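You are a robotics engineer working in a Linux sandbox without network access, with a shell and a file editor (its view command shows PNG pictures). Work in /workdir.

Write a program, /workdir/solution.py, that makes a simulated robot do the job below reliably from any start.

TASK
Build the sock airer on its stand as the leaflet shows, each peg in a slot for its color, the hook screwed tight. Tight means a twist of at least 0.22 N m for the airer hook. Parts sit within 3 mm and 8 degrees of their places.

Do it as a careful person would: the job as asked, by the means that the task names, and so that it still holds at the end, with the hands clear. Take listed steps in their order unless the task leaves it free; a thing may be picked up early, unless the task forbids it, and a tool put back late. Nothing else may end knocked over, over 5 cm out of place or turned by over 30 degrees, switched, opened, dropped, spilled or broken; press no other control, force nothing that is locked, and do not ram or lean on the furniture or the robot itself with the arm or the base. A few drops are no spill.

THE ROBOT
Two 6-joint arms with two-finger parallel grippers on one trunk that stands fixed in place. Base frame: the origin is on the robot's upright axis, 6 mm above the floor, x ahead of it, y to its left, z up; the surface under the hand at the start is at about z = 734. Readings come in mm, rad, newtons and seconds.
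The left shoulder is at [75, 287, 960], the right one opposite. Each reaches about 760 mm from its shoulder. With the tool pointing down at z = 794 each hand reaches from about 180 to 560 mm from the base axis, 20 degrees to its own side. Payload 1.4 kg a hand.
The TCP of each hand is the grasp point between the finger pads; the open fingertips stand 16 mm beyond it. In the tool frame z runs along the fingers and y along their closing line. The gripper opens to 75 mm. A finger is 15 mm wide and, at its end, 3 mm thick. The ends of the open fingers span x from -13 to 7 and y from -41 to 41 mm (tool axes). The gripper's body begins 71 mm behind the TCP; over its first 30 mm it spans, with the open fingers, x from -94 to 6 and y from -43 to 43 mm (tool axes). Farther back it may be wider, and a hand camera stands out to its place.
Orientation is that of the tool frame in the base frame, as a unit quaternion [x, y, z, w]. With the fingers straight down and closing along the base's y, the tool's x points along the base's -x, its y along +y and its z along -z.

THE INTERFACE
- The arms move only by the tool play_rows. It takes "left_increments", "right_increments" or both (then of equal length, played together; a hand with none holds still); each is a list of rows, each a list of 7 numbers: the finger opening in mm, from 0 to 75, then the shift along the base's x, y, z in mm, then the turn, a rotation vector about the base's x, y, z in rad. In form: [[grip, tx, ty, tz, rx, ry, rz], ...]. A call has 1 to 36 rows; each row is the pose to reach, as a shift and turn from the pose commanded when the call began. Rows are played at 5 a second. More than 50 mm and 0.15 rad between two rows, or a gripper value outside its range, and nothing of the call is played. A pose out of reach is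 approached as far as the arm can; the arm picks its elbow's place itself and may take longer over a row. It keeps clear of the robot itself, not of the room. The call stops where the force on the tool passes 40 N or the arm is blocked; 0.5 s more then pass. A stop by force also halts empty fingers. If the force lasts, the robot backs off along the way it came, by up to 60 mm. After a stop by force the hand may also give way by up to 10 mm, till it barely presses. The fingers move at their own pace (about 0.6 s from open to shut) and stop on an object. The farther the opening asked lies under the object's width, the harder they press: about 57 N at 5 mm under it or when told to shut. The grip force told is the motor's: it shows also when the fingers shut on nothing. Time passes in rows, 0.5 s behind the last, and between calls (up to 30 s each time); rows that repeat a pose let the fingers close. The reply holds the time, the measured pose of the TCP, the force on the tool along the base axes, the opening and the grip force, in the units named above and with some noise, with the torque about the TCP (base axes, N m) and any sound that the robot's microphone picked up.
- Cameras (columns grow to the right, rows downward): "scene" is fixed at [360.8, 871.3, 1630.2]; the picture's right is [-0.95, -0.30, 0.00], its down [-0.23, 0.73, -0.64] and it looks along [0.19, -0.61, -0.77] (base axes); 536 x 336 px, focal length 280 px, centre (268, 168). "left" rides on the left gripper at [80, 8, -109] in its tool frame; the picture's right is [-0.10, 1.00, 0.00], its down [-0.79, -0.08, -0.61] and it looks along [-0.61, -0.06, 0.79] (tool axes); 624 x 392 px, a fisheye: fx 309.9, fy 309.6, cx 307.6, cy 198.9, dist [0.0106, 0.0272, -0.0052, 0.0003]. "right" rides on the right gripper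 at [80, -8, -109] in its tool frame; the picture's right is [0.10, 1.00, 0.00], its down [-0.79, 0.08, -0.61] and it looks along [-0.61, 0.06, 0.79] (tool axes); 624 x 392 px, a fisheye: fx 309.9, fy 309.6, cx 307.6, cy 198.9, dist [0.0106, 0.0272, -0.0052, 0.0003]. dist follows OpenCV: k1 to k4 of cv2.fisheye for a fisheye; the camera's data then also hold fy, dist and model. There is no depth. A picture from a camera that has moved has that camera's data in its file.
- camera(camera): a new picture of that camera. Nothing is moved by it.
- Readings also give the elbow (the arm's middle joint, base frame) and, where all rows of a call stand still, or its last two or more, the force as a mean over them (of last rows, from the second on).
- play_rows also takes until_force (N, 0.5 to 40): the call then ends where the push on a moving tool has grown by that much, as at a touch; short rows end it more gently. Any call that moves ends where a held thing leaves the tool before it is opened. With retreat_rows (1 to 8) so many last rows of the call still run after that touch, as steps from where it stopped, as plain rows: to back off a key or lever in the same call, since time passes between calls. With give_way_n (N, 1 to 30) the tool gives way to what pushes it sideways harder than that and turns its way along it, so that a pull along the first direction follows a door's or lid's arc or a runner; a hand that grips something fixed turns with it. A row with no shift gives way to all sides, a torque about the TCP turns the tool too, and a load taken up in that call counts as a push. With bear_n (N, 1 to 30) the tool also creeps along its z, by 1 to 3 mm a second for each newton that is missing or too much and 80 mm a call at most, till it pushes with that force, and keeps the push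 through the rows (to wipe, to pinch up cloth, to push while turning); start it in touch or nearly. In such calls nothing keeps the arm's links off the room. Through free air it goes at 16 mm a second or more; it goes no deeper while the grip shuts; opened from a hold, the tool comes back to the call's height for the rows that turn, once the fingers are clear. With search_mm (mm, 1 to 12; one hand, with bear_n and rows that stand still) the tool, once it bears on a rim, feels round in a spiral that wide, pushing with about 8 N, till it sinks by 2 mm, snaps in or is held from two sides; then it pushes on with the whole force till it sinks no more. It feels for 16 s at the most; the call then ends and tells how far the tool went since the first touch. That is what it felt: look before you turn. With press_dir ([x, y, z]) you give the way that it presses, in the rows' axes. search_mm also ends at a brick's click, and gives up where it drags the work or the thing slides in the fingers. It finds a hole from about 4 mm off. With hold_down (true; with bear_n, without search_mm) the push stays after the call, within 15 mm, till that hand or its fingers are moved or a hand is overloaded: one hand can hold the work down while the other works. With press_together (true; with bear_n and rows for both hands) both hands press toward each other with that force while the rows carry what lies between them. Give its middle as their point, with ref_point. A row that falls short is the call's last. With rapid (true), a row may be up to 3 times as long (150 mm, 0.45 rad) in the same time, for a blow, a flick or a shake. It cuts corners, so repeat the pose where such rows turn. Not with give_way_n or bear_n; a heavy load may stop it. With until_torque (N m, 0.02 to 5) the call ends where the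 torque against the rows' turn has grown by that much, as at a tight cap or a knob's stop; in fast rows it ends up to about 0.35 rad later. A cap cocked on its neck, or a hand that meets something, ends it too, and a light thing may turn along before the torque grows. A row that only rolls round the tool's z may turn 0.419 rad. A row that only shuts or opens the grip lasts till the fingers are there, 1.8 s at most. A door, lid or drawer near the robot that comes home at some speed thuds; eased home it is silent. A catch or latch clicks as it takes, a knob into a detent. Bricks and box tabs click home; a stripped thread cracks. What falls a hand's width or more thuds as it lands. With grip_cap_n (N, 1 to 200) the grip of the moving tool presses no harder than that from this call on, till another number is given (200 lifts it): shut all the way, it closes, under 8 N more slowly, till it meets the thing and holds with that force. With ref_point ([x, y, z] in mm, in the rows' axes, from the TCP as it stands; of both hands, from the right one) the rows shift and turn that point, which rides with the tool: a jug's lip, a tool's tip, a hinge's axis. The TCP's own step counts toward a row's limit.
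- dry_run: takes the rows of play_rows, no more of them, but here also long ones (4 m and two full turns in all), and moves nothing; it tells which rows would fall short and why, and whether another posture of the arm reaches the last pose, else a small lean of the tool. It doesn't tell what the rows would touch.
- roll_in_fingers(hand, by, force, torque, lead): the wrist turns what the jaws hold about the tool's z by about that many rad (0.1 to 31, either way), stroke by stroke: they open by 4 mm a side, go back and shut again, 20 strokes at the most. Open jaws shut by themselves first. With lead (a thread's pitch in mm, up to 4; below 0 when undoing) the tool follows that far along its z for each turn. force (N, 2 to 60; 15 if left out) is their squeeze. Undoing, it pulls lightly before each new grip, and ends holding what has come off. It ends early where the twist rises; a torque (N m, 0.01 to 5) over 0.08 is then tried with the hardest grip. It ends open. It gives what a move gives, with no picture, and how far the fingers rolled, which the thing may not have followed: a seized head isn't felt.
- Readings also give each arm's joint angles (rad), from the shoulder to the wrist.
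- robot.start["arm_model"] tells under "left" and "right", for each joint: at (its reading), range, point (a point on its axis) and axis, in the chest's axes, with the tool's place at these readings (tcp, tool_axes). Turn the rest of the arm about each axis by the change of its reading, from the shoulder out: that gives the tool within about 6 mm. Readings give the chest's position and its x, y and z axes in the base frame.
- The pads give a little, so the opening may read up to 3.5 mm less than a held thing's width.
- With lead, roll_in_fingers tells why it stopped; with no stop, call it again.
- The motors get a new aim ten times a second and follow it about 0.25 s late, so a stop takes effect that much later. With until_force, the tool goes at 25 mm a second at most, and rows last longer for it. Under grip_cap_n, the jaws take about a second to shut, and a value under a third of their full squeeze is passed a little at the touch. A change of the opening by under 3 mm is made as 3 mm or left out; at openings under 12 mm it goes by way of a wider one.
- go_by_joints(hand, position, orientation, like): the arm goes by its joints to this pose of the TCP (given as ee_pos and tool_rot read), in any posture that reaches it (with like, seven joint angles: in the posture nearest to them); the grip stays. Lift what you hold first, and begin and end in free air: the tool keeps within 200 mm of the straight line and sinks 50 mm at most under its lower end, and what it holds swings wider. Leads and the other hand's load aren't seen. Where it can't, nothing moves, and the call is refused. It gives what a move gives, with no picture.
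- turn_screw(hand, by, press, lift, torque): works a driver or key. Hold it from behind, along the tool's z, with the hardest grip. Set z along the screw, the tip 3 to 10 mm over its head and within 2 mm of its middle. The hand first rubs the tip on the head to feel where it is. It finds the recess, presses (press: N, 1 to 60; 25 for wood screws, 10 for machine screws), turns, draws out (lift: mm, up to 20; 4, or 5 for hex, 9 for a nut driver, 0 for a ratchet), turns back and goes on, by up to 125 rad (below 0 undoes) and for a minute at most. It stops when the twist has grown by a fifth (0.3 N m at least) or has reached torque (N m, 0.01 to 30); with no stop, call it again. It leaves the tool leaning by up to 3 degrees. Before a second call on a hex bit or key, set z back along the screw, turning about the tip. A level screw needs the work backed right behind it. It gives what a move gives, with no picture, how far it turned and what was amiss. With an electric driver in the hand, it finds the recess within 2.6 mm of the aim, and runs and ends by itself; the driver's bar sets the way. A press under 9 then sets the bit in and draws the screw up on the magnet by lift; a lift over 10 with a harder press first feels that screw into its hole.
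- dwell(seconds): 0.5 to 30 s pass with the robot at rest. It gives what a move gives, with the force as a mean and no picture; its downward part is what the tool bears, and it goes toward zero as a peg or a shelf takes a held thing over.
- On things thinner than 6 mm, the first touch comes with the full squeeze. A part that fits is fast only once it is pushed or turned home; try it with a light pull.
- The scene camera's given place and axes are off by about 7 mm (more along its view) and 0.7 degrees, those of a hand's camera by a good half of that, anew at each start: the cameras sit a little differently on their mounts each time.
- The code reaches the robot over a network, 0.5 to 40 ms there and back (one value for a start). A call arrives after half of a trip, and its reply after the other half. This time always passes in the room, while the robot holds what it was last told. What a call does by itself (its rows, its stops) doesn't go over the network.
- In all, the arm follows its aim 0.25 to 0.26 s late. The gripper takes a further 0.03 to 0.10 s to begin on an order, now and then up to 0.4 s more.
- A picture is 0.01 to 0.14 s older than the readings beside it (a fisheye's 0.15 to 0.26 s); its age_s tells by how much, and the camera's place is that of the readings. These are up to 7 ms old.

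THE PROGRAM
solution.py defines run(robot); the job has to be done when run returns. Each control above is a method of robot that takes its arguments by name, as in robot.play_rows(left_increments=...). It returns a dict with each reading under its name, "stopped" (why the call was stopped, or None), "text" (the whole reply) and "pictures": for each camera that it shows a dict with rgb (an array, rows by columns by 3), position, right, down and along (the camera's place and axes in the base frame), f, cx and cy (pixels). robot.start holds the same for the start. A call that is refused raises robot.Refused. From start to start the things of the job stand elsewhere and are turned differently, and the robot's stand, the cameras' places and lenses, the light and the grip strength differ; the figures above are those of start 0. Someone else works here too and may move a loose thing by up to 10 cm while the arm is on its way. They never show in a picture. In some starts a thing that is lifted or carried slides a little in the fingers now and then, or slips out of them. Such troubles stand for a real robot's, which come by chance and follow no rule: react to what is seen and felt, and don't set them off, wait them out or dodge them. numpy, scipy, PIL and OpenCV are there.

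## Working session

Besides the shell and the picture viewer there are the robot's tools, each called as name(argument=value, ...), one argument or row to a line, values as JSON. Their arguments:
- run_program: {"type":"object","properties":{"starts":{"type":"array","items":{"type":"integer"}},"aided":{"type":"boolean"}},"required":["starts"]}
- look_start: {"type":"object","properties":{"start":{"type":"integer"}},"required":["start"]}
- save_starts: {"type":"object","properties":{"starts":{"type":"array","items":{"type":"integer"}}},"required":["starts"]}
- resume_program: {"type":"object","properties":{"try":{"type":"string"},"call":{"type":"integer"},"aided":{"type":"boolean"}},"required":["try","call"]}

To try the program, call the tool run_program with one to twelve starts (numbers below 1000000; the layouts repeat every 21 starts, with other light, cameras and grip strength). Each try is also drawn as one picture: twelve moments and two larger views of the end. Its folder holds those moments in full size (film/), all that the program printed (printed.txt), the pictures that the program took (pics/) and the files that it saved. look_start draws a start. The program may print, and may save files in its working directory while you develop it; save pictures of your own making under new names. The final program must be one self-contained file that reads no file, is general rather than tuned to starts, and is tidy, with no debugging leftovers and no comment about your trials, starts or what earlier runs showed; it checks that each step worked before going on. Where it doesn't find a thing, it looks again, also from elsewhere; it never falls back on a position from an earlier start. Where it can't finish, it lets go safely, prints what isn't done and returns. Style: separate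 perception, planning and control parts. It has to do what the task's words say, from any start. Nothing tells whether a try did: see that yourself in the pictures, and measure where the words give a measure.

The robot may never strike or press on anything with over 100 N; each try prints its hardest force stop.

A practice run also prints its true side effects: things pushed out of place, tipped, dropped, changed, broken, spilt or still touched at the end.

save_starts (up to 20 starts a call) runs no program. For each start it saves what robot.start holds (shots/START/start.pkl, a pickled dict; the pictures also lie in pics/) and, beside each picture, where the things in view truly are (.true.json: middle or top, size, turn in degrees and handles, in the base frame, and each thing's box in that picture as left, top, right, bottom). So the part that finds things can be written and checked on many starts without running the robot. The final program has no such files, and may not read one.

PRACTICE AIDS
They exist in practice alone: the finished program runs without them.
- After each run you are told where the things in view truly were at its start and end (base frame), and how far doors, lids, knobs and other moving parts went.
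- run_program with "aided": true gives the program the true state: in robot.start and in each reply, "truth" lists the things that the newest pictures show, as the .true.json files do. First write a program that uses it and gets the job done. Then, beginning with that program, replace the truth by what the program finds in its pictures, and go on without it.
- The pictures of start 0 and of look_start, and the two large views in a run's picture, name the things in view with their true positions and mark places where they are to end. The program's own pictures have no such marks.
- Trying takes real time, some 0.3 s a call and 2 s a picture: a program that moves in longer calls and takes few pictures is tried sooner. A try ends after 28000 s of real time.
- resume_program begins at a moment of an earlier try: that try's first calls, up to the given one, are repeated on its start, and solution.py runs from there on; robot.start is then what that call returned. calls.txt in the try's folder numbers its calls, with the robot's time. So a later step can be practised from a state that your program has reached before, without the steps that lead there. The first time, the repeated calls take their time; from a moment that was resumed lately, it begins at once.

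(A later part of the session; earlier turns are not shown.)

View /workdir/v/m.png

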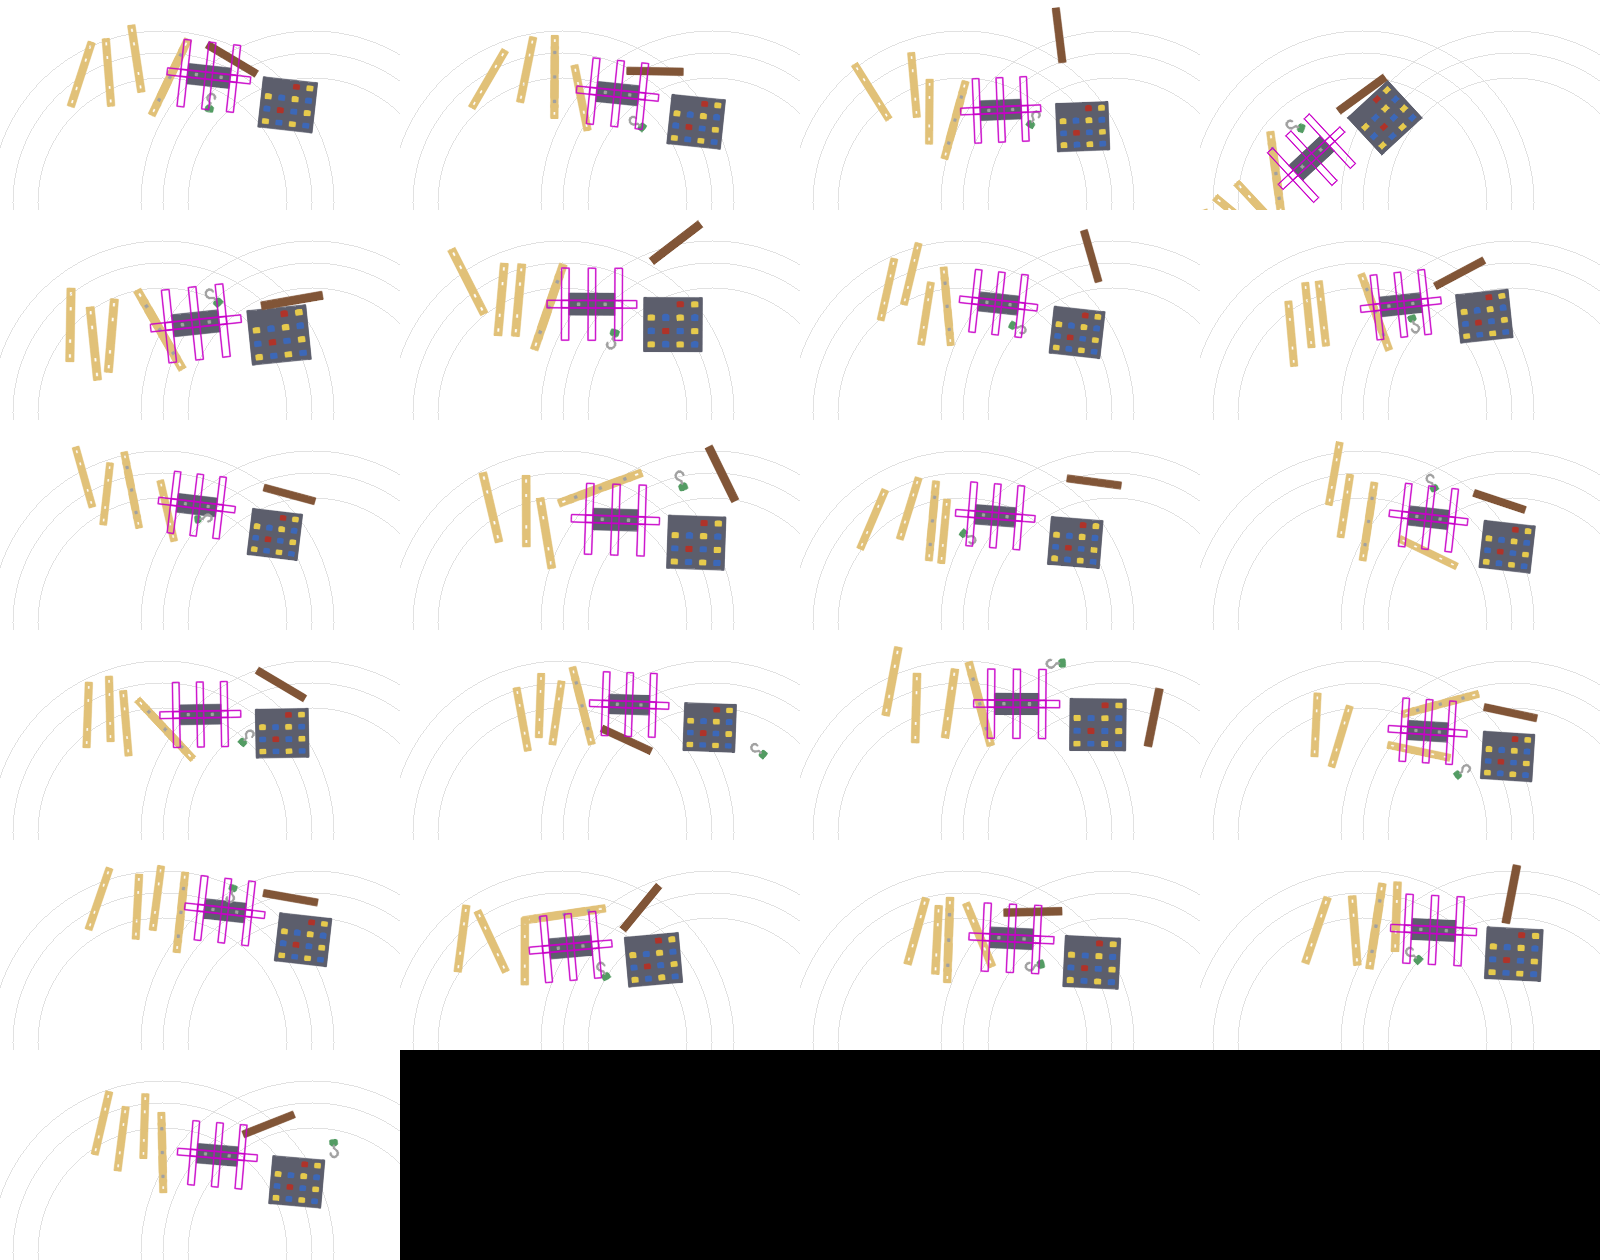

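```bash
cd /workdir && wc -l src/*.py && cat src/a_geometry.py src/b_shapes.py
```

```text
    96 src/a_geometry.py
   168 src/b_shapes.py
   191 src/c_arm.py
   186 src/d_pictures.py
   324 src/e_world.py
   262 src/f_detect.py
   111 src/g_space.py
   161 src/h_grasps.py
   154 src/j_control.py
   259 src/k_scout.py
   126 src/l_worker.py
    81 src/m_builder.py
  2119 total
import functools
import itertools
import math
from dataclasses import dataclass, field

import cv2
import numpy as np
from scipy.spatial import ConvexHull
from scipy.spatial.transform import Rotation

# =============================================================================
# Geometry. Lengths are in mm, angles in rad; a pose is a 4 x 4 matrix.
# =============================================================================

DEG = math.pi / 180
X, Y, Z = np.eye(3)
DOWN = np.diag([-1.0, 1.0, -1.0])


def unit(v):
    v = np.asarray(v, float)
    return v / (np.linalg.norm(v, axis=-1, keepdims=True) + 1e-12)


def skew(v):
    return np.array([[0, -v[2], v[1]], [v[2], 0, -v[0]], [-v[1], v[0], 0]])


def rot(w):
    """Rotation matrix of a rotation vector."""
    angle = math.sqrt(w[0] * w[0] + w[1] * w[1] + w[2] * w[2])
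    if angle < 1e-9:
        return np.eye(3)
    k = skew(w) / angle
    return np.eye(3) + math.sin(angle) * k + (1 - math.cos(angle)) * (k @ k)


def rotvec(r):
    return Rotation.from_matrix(r).as_rotvec()


def pose(p=(0, 0, 0), r=None):
    t = np.eye(4)
    t[:3, 3] = p
    if r is not None:
        t[:3, :3] = r
    return t


def poses(positions, rotations):
    t = np.zeros(np.broadcast_shapes(np.shape(positions)[:-1], np.shape(rotations)[:-2]) + (4, 4))
    t[..., :3, 3], t[..., :3, :3], t[..., 3, 3] = positions, rotations, 1
    return t


def flat_pose(p, yaw):
    return pose(p, rot(Z * yaw))


def inv(t):
    return pose(-t[:3, :3].T @ t[:3, 3], t[:3, :3].T)


def apply(t, points):
    return np.asarray(points, float) @ t[:3, :3].T + t[:3, 3]


def shifted(t, d):
    return poses(t[..., :3, 3] + d, t[..., :3, :3])


def nudged(t, d):
    """The pose shifted by d[:3] and turned by d[3:] about its own origin, in world axes."""
    turn = rot(d[3:]) if d.ndim == 1 else Rotation.from_rotvec(d[:, 3:]).as_matrix()
    return poses(t[..., :3, 3] + d[..., :3], turn @ t[..., :3, :3])


def difference(a, b):
    """The nudge that takes pose b to pose a."""
    return np.r_[a[:3, 3] - b[:3, 3], rotvec(a[:3, :3] @ b[:3, :3].T)]


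def yaw_of(t):
    return math.atan2(t[1, 0], t[0, 0])


def wrap(angle, period=2 * math.pi):
    return (angle + period / 2) % period - period / 2


def norm(v):
    return float(np.linalg.norm(v))


def grid(*axes):
    return np.array(list(itertools.product(*axes)), float).T
# =============================================================================
# The kit. Sizes are those of a kit of scale 1; the scale is measured at run time.
# =============================================================================

TABLE, WOOD, BROWN, DARK, STEEL, YELLOW, BLUE, RED, GREEN = range(9)


def corners(lo, hi):
    return np.array(list(itertools.product(*zip(lo, hi))), float)


def ring(radius, z, sides=12):
    a = np.arange(sides) * 2 * math.pi / sides
    return np.c_[radius * np.cos(a), radius * np.sin(a), np.full(sides, z)]


class Shape:
    """Convex pieces for hiding and collisions, and edge samples for fitting pictures.

    An edge sample is a row: point, tangent, the two face normals, rounding radius (-1: a hole's rim), material.
    """

    def __init__(self):
        self.pieces, self.planes, self.material, self.edges = [], [], [], []

    def solid(self, points, material):
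        hull = ConvexHull(points)
        self.pieces.append(hull.points)
        self.planes.append(np.unique(hull.equations.round(6) + 0.0, axis=0))
        self.material.append(material)
        return hull

    def edge(self, a, b, face_a, face_b, material, radius=0.0, spacing=4.0):
        a, b = np.array(a, float), np.array(b, float)
        count = int(max(1, min(40, round(norm(b - a) / spacing))))
        inset = radius * (np.array(face_a) + face_b)
        for t in (np.arange(count) + 1) / (count + 1):
            self.edges.append([*(a + t * (b - a) - inset), *unit(b - a), *face_a, *face_b, radius, material])

    def outline(self, points, material, radius=0.0, spacing=4.0):
        hull = ConvexHull(points)
        normals = hull.equations[:, :3]
        for i, (triangle, neighbours) in enumerate(zip(hull.simplices, hull.neighbors)):
            for k, j in enumerate(neighbours):
                if i < j and normals[i] @ normals[j] < 0.9995:
                    a, b = hull.points[np.delete(triangle, k)]
                    trim = radius * unit(b - a)
                    self.edge(a + trim, b - trim, normals[i], normals[j], material, radius, spacing)

    def add(self, points, material, radius=0.0, spacing=4.0):
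        self.solid(points, material)
        self.outline(points, material, radius, spacing)

    def slotted_strip(self, length, height, slots):
        half, side, (sx, sy) = length / 2, STRIP_WIDTH / 2, np.array(SLOT) / 2
        self.outline(corners((-half, -side, 0), (half, side, height)), WOOD)
        cuts = [-half] + [x + d for x in slots for d in (-sx, sx)] + [half]
        for a, b in zip(cuts[::2], cuts[1::2]):
            self.solid(corners((a, -sy, 0), (b, sy, height)), WOOD)
        for s in (-1, 1):
            self.solid(corners((-half, s * sy, 0), (half, s * side, height)), WOOD)
            for x in slots:
                self.edge((x - sx, s * sy, height), (x + sx, s * sy, height), Z, -s * Y, WOOD, spacing=3.5)
                self.edge((x + s * sx, -sy, height), (x + s * sx, sy, height), Z, -s * X, WOOD, spacing=2.5)

    def hole(self, x, z, radius, material, up=1):
        for out in ring(1, 0):
            self.edges.append([*(radius * out + (x, 0, z)), -out[1], out[0], 0, *(up * Z), *-out, -1.0, material])

    def pin(self, x, bottom, top):
        self.solid(corners((x - PIN_RADIUS, -PIN_RADIUS, bottom), (x + PIN_RADIUS, PIN_RADIUS, top)), STEEL)

    def boxes(self):
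        return [(piece.min(0), piece.max(0)) for piece in self.pieces]

    def done(self, *bounds):
        """Bounds are the few boxes that the arms keep clear of."""
        most = max(map(len, self.planes))
        self.planes = np.array([p[np.arange(most) % len(p)] for p in self.planes])
        self.low, self.high = np.vstack(self.pieces).min(0), np.vstack(self.pieces).max(0)
        self.bounds = np.array(bounds or [(self.low, self.high)], float)
        self.material, self.edges = np.array(self.material), np.array(self.edges, float).reshape(-1, 14)
        return self


STRIP_WIDTH, SLOT, PIN_RADIUS = 28.0, (18.0, 12.2), 4.0
BAR_LENGTH, BAR_HEIGHT, INNER_SLOT, OUTER_SLOT = 270.0, 12.0, 60.0, 115.0
SPINE_LENGTH, SPINE_HEIGHT, SPINE_BLOCKS, END_SLOT, NOTCH_PITCH, NOTCH_WIDTH = 336.0, 14.0, 22.0, 148.0, 100.0, 29.4
SIDE_PIN_TOP, STUD_TOP = 36.0, 47.0
COVER_LENGTH, COVER_HEIGHT = 228.0, 10.0
POST_PITCH, POST_TOP, POST_PIN_TOP = 50.0, 75.0, 97.0
RACK_SIZE, RACK_PITCH = (216.0, 200.0, 66.0), (54.0, 50.0)
RACK_PEGS = ((YELLOW, BLUE, YELLOW, BLUE), (BLUE, RED, BLUE, YELLOW), (YELLOW, BLUE, YELLOW, BLUE), (None, None, RED, YELLOW))
CAP, PEG_NECK, PEG_REACH = (22.0, 16.0, 14.0), 13.7, 61.0
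KNOB_RADIUS, KNOB_HEIGHT, KNOB_TOP, WIRE_RADIUS = 15.15, 15.9, 20.7, 2.0
WIRE = np.array([(0, 0, 22), (0, 0, 33)] + [(16 * math.cos(a), 0, 55 + 16 * math.sin(a)) for a in np.linspace(-35, 190, 8) * DEG])


def make_bar():
    shape = Shape()
    shape.slotted_strip(BAR_LENGTH, BAR_HEIGHT, (-OUTER_SLOT, -INNER_SLOT, INNER_SLOT, OUTER_SLOT))
    shape.hole(0, BAR_HEIGHT, 4.5, WOOD)
    return shape.done()


def make_spine():
    shape, side = Shape(), STRIP_WIDTH / 2
    shape.slotted_strip(SPINE_LENGTH, SPINE_HEIGHT, (-END_SLOT, END_SLOT))
    for s in (-1, 1):
        for a, b in ((NOTCH_WIDTH / 2, NOTCH_PITCH - NOTCH_WIDTH / 2), (NOTCH_PITCH + NOTCH_WIDTH / 2, 124)):
            shape.add(corners((s * a, -side, SPINE_HEIGHT), (s * b, side, SPINE_BLOCKS)), WOOD, spacing=6)
        shape.hole(s * POST_PITCH, SPINE_BLOCKS, 4.4, WOOD)
        shape.pin(s * NOTCH_PITCH, SPINE_HEIGHT, SIDE_PIN_TOP)
    shape.pin(0, SPINE_HEIGHT, STUD_TOP)
    return shape.done(((-SPINE_LENGTH / 2, -side, 0), (SPINE_LENGTH / 2, side, SPINE_HEIGHT)),
                      *[box for box in shape.boxes() if box[0][2] == SPINE_HEIGHT])


def make_cover():
    shape = Shape()
    shape.add(corners((-COVER_LENGTH / 2, -STRIP_WIDTH / 2, 0), (COVER_LENGTH / 2, STRIP_WIDTH / 2, COVER_HEIGHT)), BROWN)
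    for x in (-NOTCH_PITCH, 0, NOTCH_PITCH):
        shape.hole(x, COVER_HEIGHT, 4.5, BROWN)
    return shape.done()


def make_stand():
    shape = Shape()
    shape.add(corners((-85, -40, 0), (85, 40, 10)), DARK, 1.0, 7)
    for x in (-POST_PITCH, POST_PITCH):
        shape.add(corners((x - 15, -25, 0), (x + 15, 25, POST_TOP)), DARK, 1.0, 5)
        shape.pin(x, POST_TOP, POST_PIN_TOP)
    return shape.done(*shape.boxes())


def make_rack():
    shape, (x, y, z) = Shape(), np.array(RACK_SIZE) * (0.5, 0.5, 1)
    shape.add(corners((-x, -y, z - 10), (x, y, z)), DARK, spacing=10)
    for s in (-1, 1):
        shape.add(corners((s * x, -y, 0), (s * (x - 8), y, z - 10)), DARK, spacing=14)
    return shape.done()


def make_peg(colour):
    """Its origin is under the cap, where it rests on a slot."""
    shape, (x, y, z) = Shape(), np.array(CAP) * (0.5, 0.5, 1)
    shape.add(corners((-x, -y, 0), (x, y, z)), colour, 2.0, 3.5)
    shape.add(corners((-8.4, -5.6, -PEG_NECK), (8.4, 5.6, 0)), colour)
    for profile in (((8, PEG_NECK), (6.2, 32)), ((6.2, 32), (7.3, 38), (7.3, 51), (3.4, PEG_REACH))):
        shape.add([(a * half, b * 5, -depth) for half, depth in profile for a in (-1, 1) for b in (-1, 1)], colour)
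    return shape.done(shape.boxes()[0], ((-8, -5, -PEG_REACH), (8, 5, 0)))


def make_hook():
    """Its origin is in the knob's open face; the loop lies in the x-z plane."""
    shape = Shape()
    shape.add(np.r_[ring(KNOB_RADIUS, 0), ring(KNOB_RADIUS, KNOB_HEIGHT), ring(10.7, KNOB_TOP)], GREEN, spacing=3.5)
    shape.hole(0, 0, 4.2, GREEN, up=-1)
    blob = WIRE_RADIUS * np.r_[np.eye(3), -np.eye(3)]
    for a, b in zip(WIRE[:-1], WIRE[1:]):
        shape.solid(np.r_[a + blob, b + blob], STEEL)
    return shape.done(((-12.5, -12.5, 0), (12.5, 12.5, KNOB_TOP)), (WIRE.min(0) - WIRE_RADIUS, WIRE.max(0) + WIRE_RADIUS))


BAR, SPINE, COVER, STAND, RACK, HOOK = make_bar(), make_spine(), make_cover(), make_stand(), make_rack(), make_hook()
PEGS = {colour: make_peg(colour) for colour in (YELLOW, BLUE, RED)}
RACK_SLOTS = [(np.array([(i - 1.5) * RACK_PITCH[0], (j - 1.5) * RACK_PITCH[1], RACK_SIZE[2]]), colour)
              for j, row in enumerate(RACK_PEGS) for i, colour in enumerate(row) if colour]
```

```bash
cd /workdir && cat src/c_arm.py src/j_control.py
```

```text
# =============================================================================
# The arm: kinematics as read, and the errors that lie between reading and truth.
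# =============================================================================

HANDS = ('left', 'right')
MOVING_JOINTS = [0, 1, 3, 4, 5, 6]
ELBOW_MIN = 0.33
STIFFNESS = np.array([80.0, 80.0, 80.0, 10.0, 10.0, 10.0])  # N m per rad that the command leads by
FRICTION_LEAD = np.array([3.5, 10.0, 8.0, 6.0, 6.0, 3.5]) * 1e-3

# The error terms of one arm, and how large each may be before anything has been seen. The offsets turn the tool
# more than they shift it: the joints make up for them, but for SHIFT and TRIM and by MOST_TRIM at the most.
# DRIFT is what the other terms leave unexplained.
BASE, OFFSET, SAG, PLAY, BACKLASH, MOUNT, DRIFT, TRIM, SHIFT = (slice(a, a + 6) for a in range(0, 54, 6))
ERROR_SIGMA = np.r_[[1.5, 1.5, 1.5], np.array([0.5, 1.0, 1.0]) * DEG,
                    np.array([0.7, 0.7, 0.7, 3.5, 2.5, 2.5]) * DEG,
                    np.array([0, 0.08, 0.15, 0.4, 0.4, 0.3]) * DEG,
                    np.array([0, 0, 0, 0.1, 0.12, 0.08]) * DEG,
                    np.array([0.15, 0.04, 0.04, 0.04, 0.05, 0.05]) * DEG,
                    [3.5, 3.5, 3.5], np.array([0.4, 0.4, 0.4]) * DEG,
                    [0.8, 0.8, 0.8], np.array([0.13, 0.13, 0.13]) * DEG,
                    np.full(6, 0.6 * DEG), [4.5, 4.5, 4]]
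MOST_TRIM = 0.15


def turns(axis, angles):
    """Rotation matrices about one of the coordinate axes."""
    r = np.zeros(np.shape(angles) + (3, 3))
    i, j = (axis + 1) % 3, (axis + 2) % 3
    r[..., axis, axis] = 1
    r[..., i, i] = r[..., j, j] = np.cos(angles)
    r[..., j, i] = np.sin(angles)
    r[..., i, j] = -r[..., j, i]
    return r


class Arm:
    """A swivel, three pitch joints in one plane, a wrist yaw and a roll. The right arm mirrors the left.

    Places in the arm's plane are complex numbers: reach + 1j * height.
    """

    def __init__(self, start, side):
        model = start['arm_model'][side]
        self.side = side
        self.sign = 1 if side == 'left' else -1
        mirror = np.array([1, self.sign, 1])
        self.mirror = np.outer(np.r_[mirror, 1], np.r_[mirror, 1])
        at, axes, points, limits = (np.array(model[k])[MOVING_JOINTS] for k in ('at', 'axis', 'point', 'range'))
        points = points + start['chest position']
        self.low, self.high = limits.T.copy()
        self.low[2] = ELBOW_MIN
        wrist = points[4] + axes[4] * ((points[5] - points[4]) @ axes[4])
        self.to_wrist = np.array(model['tool_axes']) @ (wrist - model['tcp'] - start['chest position']) * mirror
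        self.foot = points[0] * (1, 1, 0)
        radial = np.array([math.cos(at[0]), -self.sign * math.sin(at[0]), 0])
        chain = np.array([complex((p - self.foot) @ radial, p[2]) for p in (*points[1:4], wrist)])
        self.shoulder = chain[0]
        self.links = np.diff(chain) * np.exp(1j * np.cumsum(at[1:4]))
        self.errors = np.zeros(len(ERROR_SIGMA))
        self.camera_mount = None
        self.levers = 1000 * self.jacobian(self.ik(pose(self.foot + (380, 0, 830), DOWN)))[:3].T

    def chain(self, q):
        """Shoulder, elbow, fore wrist and wrist in the base frame."""
        links = self.links * np.exp(-1j * np.cumsum(q[..., 1:4], -1))
        places = self.shoulder + np.cumsum(np.concatenate([0 * links[..., :1], links], -1), -1)
        swivel = -self.sign * q[..., :1]
        return self.foot + np.stack([places.real * np.cos(swivel), places.real * np.sin(swivel), places.imag], -1)

    def fk(self, q):
        q = np.asarray(q, float)
        t = np.zeros(q.shape[:-1] + (4, 4))
        t[..., :3, :3] = (turns(2, -q[..., 0]) @ turns(1, q[..., 1:4].sum(-1) - math.pi)
                          @ turns(0, q[..., 4] - math.pi / 2) @ turns(2, q[..., 5]) @ DOWN)
        t[..., :3, 3] = self.chain(q)[..., 3, :] * (1, self.sign, 1) - t[..., :3, :3] @ self.to_wrist
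        t[..., 3, 3] = 1
        return t * self.mirror

    def ik(self, t):
        """Joint angles for tool poses. Beyond reach the elbow's angle falls under its limit."""
        t = t * self.mirror
        r = t[..., :3, :3]
        wrist = t[..., :3, 3] + r @ self.to_wrist - self.foot * (1, self.sign, 1)
        swivel = np.arctan2(wrist[..., 1], wrist[..., 0])
        r = turns(2, -swivel) @ r
        pitch = math.pi - np.arctan2(r[..., 0, 2], -r[..., 2, 2])
        lean = np.arcsin(np.clip(r[..., 1, 2], -1, 1))
        r = turns(0, -lean) @ turns(1, math.pi - pitch) @ r @ DOWN
        span = np.hypot(wrist[..., 0], wrist[..., 1]) + 1j * wrist[..., 2] - self.shoulder - self.links[2] * np.exp(-1j * pitch)
        a, b = np.abs(self.links[:2])
        cosine = (np.abs(span) ** 2 - a * a - b * b) / (2 * a * b)
        elbow = np.arccos(np.clip(cosine, -1, 1)) + np.angle(self.links[1] / self.links[0]) - np.maximum(cosine - 1, 0)
        shoulder = np.angle((self.links[0] + self.links[1] * np.exp(-1j * elbow)) / span)
        return np.stack([-swivel, shoulder, elbow, pitch - shoulder - elbow, lean + math.pi / 2,
                         np.arctan2(r[..., 1, 0], r[..., 0, 0])], -1)

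    def jacobian(self, q):
        """The tool's shift in m and turn in rad for each rad of each joint."""
        t = self.fk(q + np.r_[np.zeros((1, 6)), 1e-5 * np.eye(6)])
        spin = t[1:, :3, :3] @ t[0, :3, :3].T
        return np.c_[(t[1:, :3, 3] - t[0, :3, 3]) / 1000, spin[:, 2, 1], spin[:, 0, 2], spin[:, 1, 0]].T * 1e5

    def lead_for(self, q, force, twist=0.0):
        """By how much the command has to lead for the tool to exert a force, and a twist about the upright."""
        return self.jacobian(q).T @ np.r_[force, 0, 0, twist] / STIFFNESS

    def loads(self, q):
        """Roughly what gravity loads each joint with, in N m."""
        shoulder, elbow, fore, wrist = np.moveaxis(self.chain(q), -2, 0)
        t = self.fk(q)
        hand = t[..., :3, 3] + t[..., :3, :3] @ (-35, 0, -90)
        frame = turns(2, -self.sign * q[..., 0])
        yaw_axis = self.sign * (frame @ turns(1, q[..., 1:4].sum(-1) - math.pi))[..., 0]

        def moment(axis, point, masses):
            lever = sum(mass * (place - point) for mass, place in masses)
            return 9.81e-3 * (lever[..., 0] * axis[..., 1] - lever[..., 1] * axis[..., 0])

        masses = [(1.4, (shoulder + elbow) / 2), (1.0, (elbow + fore) / 2), (0.4, fore), (0.4, wrist), (0.8, hand)]
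        return np.stack([0 * q[..., 0], moment(frame[..., 1], shoulder, masses), moment(frame[..., 1], elbow, masses[1:]),
                         moment(frame[..., 1], fore, masses[3:]), moment(yaw_axis, wrist, masses[4:]),
                         moment(-self.sign * t[..., :3, 2], wrist, masses[4:])], -1)

    def joint_errors(self, q, last_way, errors):
        t, loads = self.fk(q), self.loads(q)
        shift = errors[..., SHIFT] - errors[..., OFFSET] @ self.levers
        trim = errors[..., TRIM] + 1000 * (self.ik(shifted(t, shift / 1000)) - self.ik(t))
        trim /= np.maximum(1, np.abs(trim).max(-1, keepdims=True) / MOST_TRIM)
        return (trim + errors[..., OFFSET] + errors[..., SAG] * loads + errors[..., PLAY] * np.tanh(loads / 0.05)
                - errors[..., BACKLASH] * last_way)

    def base_error(self, errors):
        centre = self.foot + Z * self.shoulder.imag
        return nudged(pose(centre), errors[..., BASE]) @ pose(-centre)

    def true_tool(self, q, last_way=0, errors=None):
        """Where the tool truly is when the joints read q."""
        errors = self.errors if errors is None else errors
        q = np.asarray(q, float)
        return nudged(self.base_error(errors) @ self.fk(q + self.joint_errors(q, last_way, errors)), errors[..., DRIFT])

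    def readings_for(self, t):
        """What the joints read when the tool truly is at t."""
        true = self.ik(inv(self.base_error(self.errors)) @ nudged(t, -self.errors[DRIFT]))
        q = true - self.errors[OFFSET]
        near = self.slack(q) > -0.25
        for _ in range(3):
            q[near] = true[near] - self.joint_errors(np.clip(q[near], self.low, self.high), 0, self.errors)
        return q

    def slack(self, q):
        """How far the joints stay inside their ranges."""
        return np.minimum(q - self.low, self.high - q).min(-1)

    def mount(self, errors=None):
        """The camera's pose in the tool frame."""
        return nudged(self.camera_mount, (self.errors if errors is None else errors)[..., MOUNT])

    def joints_from(self, reply):
        """The joint readings, sharpened by the reading of the TCP."""
        q = np.array(reply[self.side + '_joint angles'])[MOVING_JOINTS]
        jacobian = 1000 * self.jacobian(q)[:3]
        miss = reply[self.side + '_ee_pos'] - self.fk(q)[:3, 3]
        return q + jacobian.T @ np.linalg.solve(jacobian @ jacobian.T + 1e5 * np.eye(3), miss)


# The gripper in the tool frame. A finger's outline as the camera sees it: x, y beyond the pad, z.
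FINGER_OUTLINE = np.array([(-84, 3.5, -66), (-33, 0.7, -18), (-6, 0, 14), (5.5, 0, 15.3), (6.8, 2.4, 13.5),
                           (7.3, 6.6, -14), (7, 22, -50), (7, 25.5, -66)])
FULL_GAP = 75.0


def finger_outline(side, gap, steps=6):
    along = np.linspace(0, len(FINGER_OUTLINE) - 1, steps * (len(FINGER_OUTLINE) - 1) + 1)
    points = np.stack([np.interp(along, range(len(FINGER_OUTLINE)), column) for column in FINGER_OUTLINE.T], 1)
    return (points + Y * gap / 2) * (1, side, 1)


@functools.lru_cache(64)
def gripper_balls(gap):
    """Balls (x, y, z, radius) that stand for the gripper's fingers, body and camera."""
    balls = []
    for z in (14, 10, 5, 0, -6, -13, -21, -30, -40, -52, -66):
        front, back = np.interp(z, (-66, -18, 14), (-82, -31, -4.5)), np.interp(z, (-66, 0, 14), (0, 5, 4))
        radius = np.interp(z, (-66, -50, -14, 14), (14, 12, 3.8, 1.5))
        for x in np.linspace(front, back, 2 + int((back - front) / (radius + 3))):
            balls += [(x, side * (gap / 2 + radius), z, radius) for side in (-1, 1)]
    balls += [(x, y, -84, 16) for x in (-82, -63, -44, -25, -6) for y in (-36, -18, 0, 18, 36)]
    balls += [(-44, 0, -122, 48), (-44, 0, -170, 42), (20, 0, -122, 16), (50, 0, -122, 16), (86, 0, -117, 27)]
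    return np.array(balls)
# =============================================================================
# Control: one hand's moves, on soft joints with friction.
# =============================================================================

MOST_ROWS = 36
VERTICAL_STIFFNESS = 0.33  # N per mm


class Trouble(Exception):
    """A step that didn't work out."""


class Hand:
    def __init__(self, robot, world, side):
        self.robot, self.world, self.side, self.arm = robot, world, side, world.arms[side]
        self.reply, self.grip = robot.start, FULL_GAP
        self.view = self.held = self.held_width = None
        self.aim = self.arm.joints_from(robot.start)
        world.postures[self.arm] = Posture(self.aim, np.zeros(6), robot.start[side + '_finger_gap'])
        data = robot.start['pictures'][side]
        axes = Rotation.from_matrix(np.array([data['right'], data['down'], data['along']]).T).as_matrix()
        self.arm.camera_mount = inv(self.arm.fk(self.aim)) @ pose(data['position'], axes)
        self.lens = Lens(data)

    @property
    def q(self):
        return self.world.postures[self.arm].q

    @property
    def gap(self):
        return self.world.postures[self.arm].gap

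    @property
    def tool(self):
        return self.world.tool(self.arm)

    def look(self):
        data = self.robot.camera(camera=self.side)['pictures'][self.side]
        return View(self.arm, self.world.postures[self.arm], Picture(data, self.arm.mount(), self.gap))

    def play(self, aims, **options):
        """Plays rows that command these postures. Returns why they were cut short, or None."""
        for first in range(0, len(aims), MOST_ROWS):
            part, here = aims[first:first + MOST_ROWS], self.arm.fk(self.aim)
            rows = [[float(self.grip), *difference(t, here).tolist()] for t in self.arm.fk(part)]
            self.reply = self.robot.play_rows(**{self.side + '_increments': rows}, **options)
            before, q = self.world.postures[self.arm], self.arm.joints_from(self.reply)
            last_way = before.last_way
            for step in (np.diff(part, axis=0) if np.abs(q - before.q).max() > 0.05 and len(part) > 1 else [q - before.q]):
                last_way = np.clip(last_way + step / 0.0015, -1, 1)
            self.world.postures[self.arm] = Posture(q, last_way, self.reply[self.side + '_finger_gap'])
            trouble = self.reply['stopped'] or ('short' if 'out of reach' in self.reply['text'] else None)
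            self.aim = q if trouble else part[-1]
            if trouble:
                return trouble
        return None

    def travel(self, waypoints):
        path = joint_line(self.arm, [self.aim, *waypoints[1:]])
        return self.play(np.r_[path[:-1], np.linspace(path[-2] if len(path) > 1 else self.aim, path[-1], 6)[[3, 5]]])

    def set_grip(self, gap, **options):
        self.grip = float(np.clip(gap, 0, FULL_GAP))
        return self.play(np.array([self.aim] * 3), **options)

    def exerted(self, components):
        """The force or twist that best explains by how much the command leads, friction included."""
        leads = self.arm.jacobian(self.q)[components] / STIFFNESS / FRICTION_LEAD
        return np.linalg.lstsq(leads.T, (self.aim - self.q) / FRICTION_LEAD, rcond=None)[0]

    @property
    def push(self):
        return -self.exerted([0, 1, 2])[2]

    @property
    def twist(self):
        return self.exerted([0, 1, 2, 5])[3]

    def line_to(self, tool, step):
        d = difference(tool, self.tool)
        rows = max(1, math.ceil(max(norm(d[:3]) / step, norm(d[3:]) / 0.08)))
        return [nudged(self.tool, d * (k + 1) / rows) for k in range(rows)]

    def glide(self, tools, push=0.0, twist=0.0, **options):
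        """Moves through these true poses, pushing down so hard and allowing for the joints' friction."""
        q = self.arm.readings_for(np.array([self.tool, *tools]))
        q += self.q - q[0]
        leads = [self.arm.lead_for(one, -push * Z, twist) for one in q[1:]] + FRICTION_LEAD * np.tanh(np.diff(q, axis=0) / 0.004)
        return self.play_smoothly(q[1:] + leads, **options)

    def play_smoothly(self, aims, **options):
        aims = np.clip(aims, self.arm.low, self.arm.high)
        return self.play(joint_line(self.arm, [self.aim, *aims], 14, 0.12), **options)

    def move_to(self, tool, push=0.0, step=10.0):
        return self.glide(self.line_to(tool, step), push)

    def press(self, push):
        """Pushes straight down where the tool is, and no longer to any side."""
        return self.glide([self.tool], push)

    def nudge(self, d, step=10.0):
        """Shifts and turns the command, which goes on leading as it does."""
        q = self.arm.readings_for(np.array([self.tool, *self.line_to(nudged(self.tool, d), step)]))
        return self.play_smoothly(self.aim + q[1:] - q[0])

    def settle(self, tool, tolerance=0.5, tries=7):
        """Works the tool up to a pose against the joints' friction. Tells whether it got there."""
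        for attempt in range(tries + 1):
            d = difference(tool, self.tool)
            if max(norm(d[:2]), abs(d[2]) / 2.5, 100 * norm(d[3:])) < tolerance * (1 + attempt / 10):
                return True
            if attempt == tries or (attempt and norm(self.exerted([0, 1, 2])) > 6):
                break
            self.nudge(d * (1 if norm(d[:3]) > 5 else 0.6))
        return norm(d[:3]) < 2.5

    def lower(self, tool, tip, guided, push):
        """Goes down toward a pose until it stops, and returns the height left.

        Until pins or a slot take over at the height `guided`, it steers the point `tip` of the tool frame.
        """
        patience = 0.6
        for _ in range(45):
            d = difference(tool @ pose(tip), self.tool @ pose(tip))
            height = -d[2]
            if height < 0 and guided:
                break
            if self.push > 3.0 or height < 0:
                before = self.tool[2, 3]
                self.nudge(np.r_[0, 0, min(0, (self.push - push) / VERTICAL_STIFFNESS), 0, 0, 0])
                if before - self.tool[2, 3] < 2 or height < 1.5:
                    break
            elif height > guided - 3:
                waiting = 0 < height - guided < 4 and guided and norm(d[:2]) + 50 * abs(d[5]) > patience
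                patience += 0.07 * waiting
                down = 0.3 if waiting else np.clip((height - guided) / 2, 2.5, 8)
                self.nudge(difference(nudged(self.tool @ pose(tip), np.r_[0.6 * d[:2], -down, 0.5 * d[3:]]) @ pose(-tip), self.tool))
            else:
                self.nudge(np.r_[0, 0, -min(height + 4, 14), 0, 0, 0], 5)
        return self.tool[2, 3] - tool[2, 3]

    def rub(self, tool, widest=5.0):
        """Circles about a pose under a light push until the tool sinks. Tells whether it did."""
        self.press(3.0)
        height, turn = self.tool[2, 3], np.arange(1, 9) / 8
        centre = pose(np.r_[tool[:2, 3], height], tool[:3, :3])
        for lap in range(2, 12):
            circle = (lap + turn) * np.exp(2j * math.pi * turn)
            q = self.arm.readings_for(np.array([self.tool, *shifted(centre, np.c_[circle.real, circle.imag, 0 * turn])]))
            self.play_smoothly(self.q + q[1:] - q[0] + self.arm.lead_for(self.q, -3.5 * Z))
            if self.tool[2, 3] < height - 3.5 or norm((self.tool - centre)[:2, 3]) > widest:
                break
        return self.tool[2, 3] < height - 3.5
```

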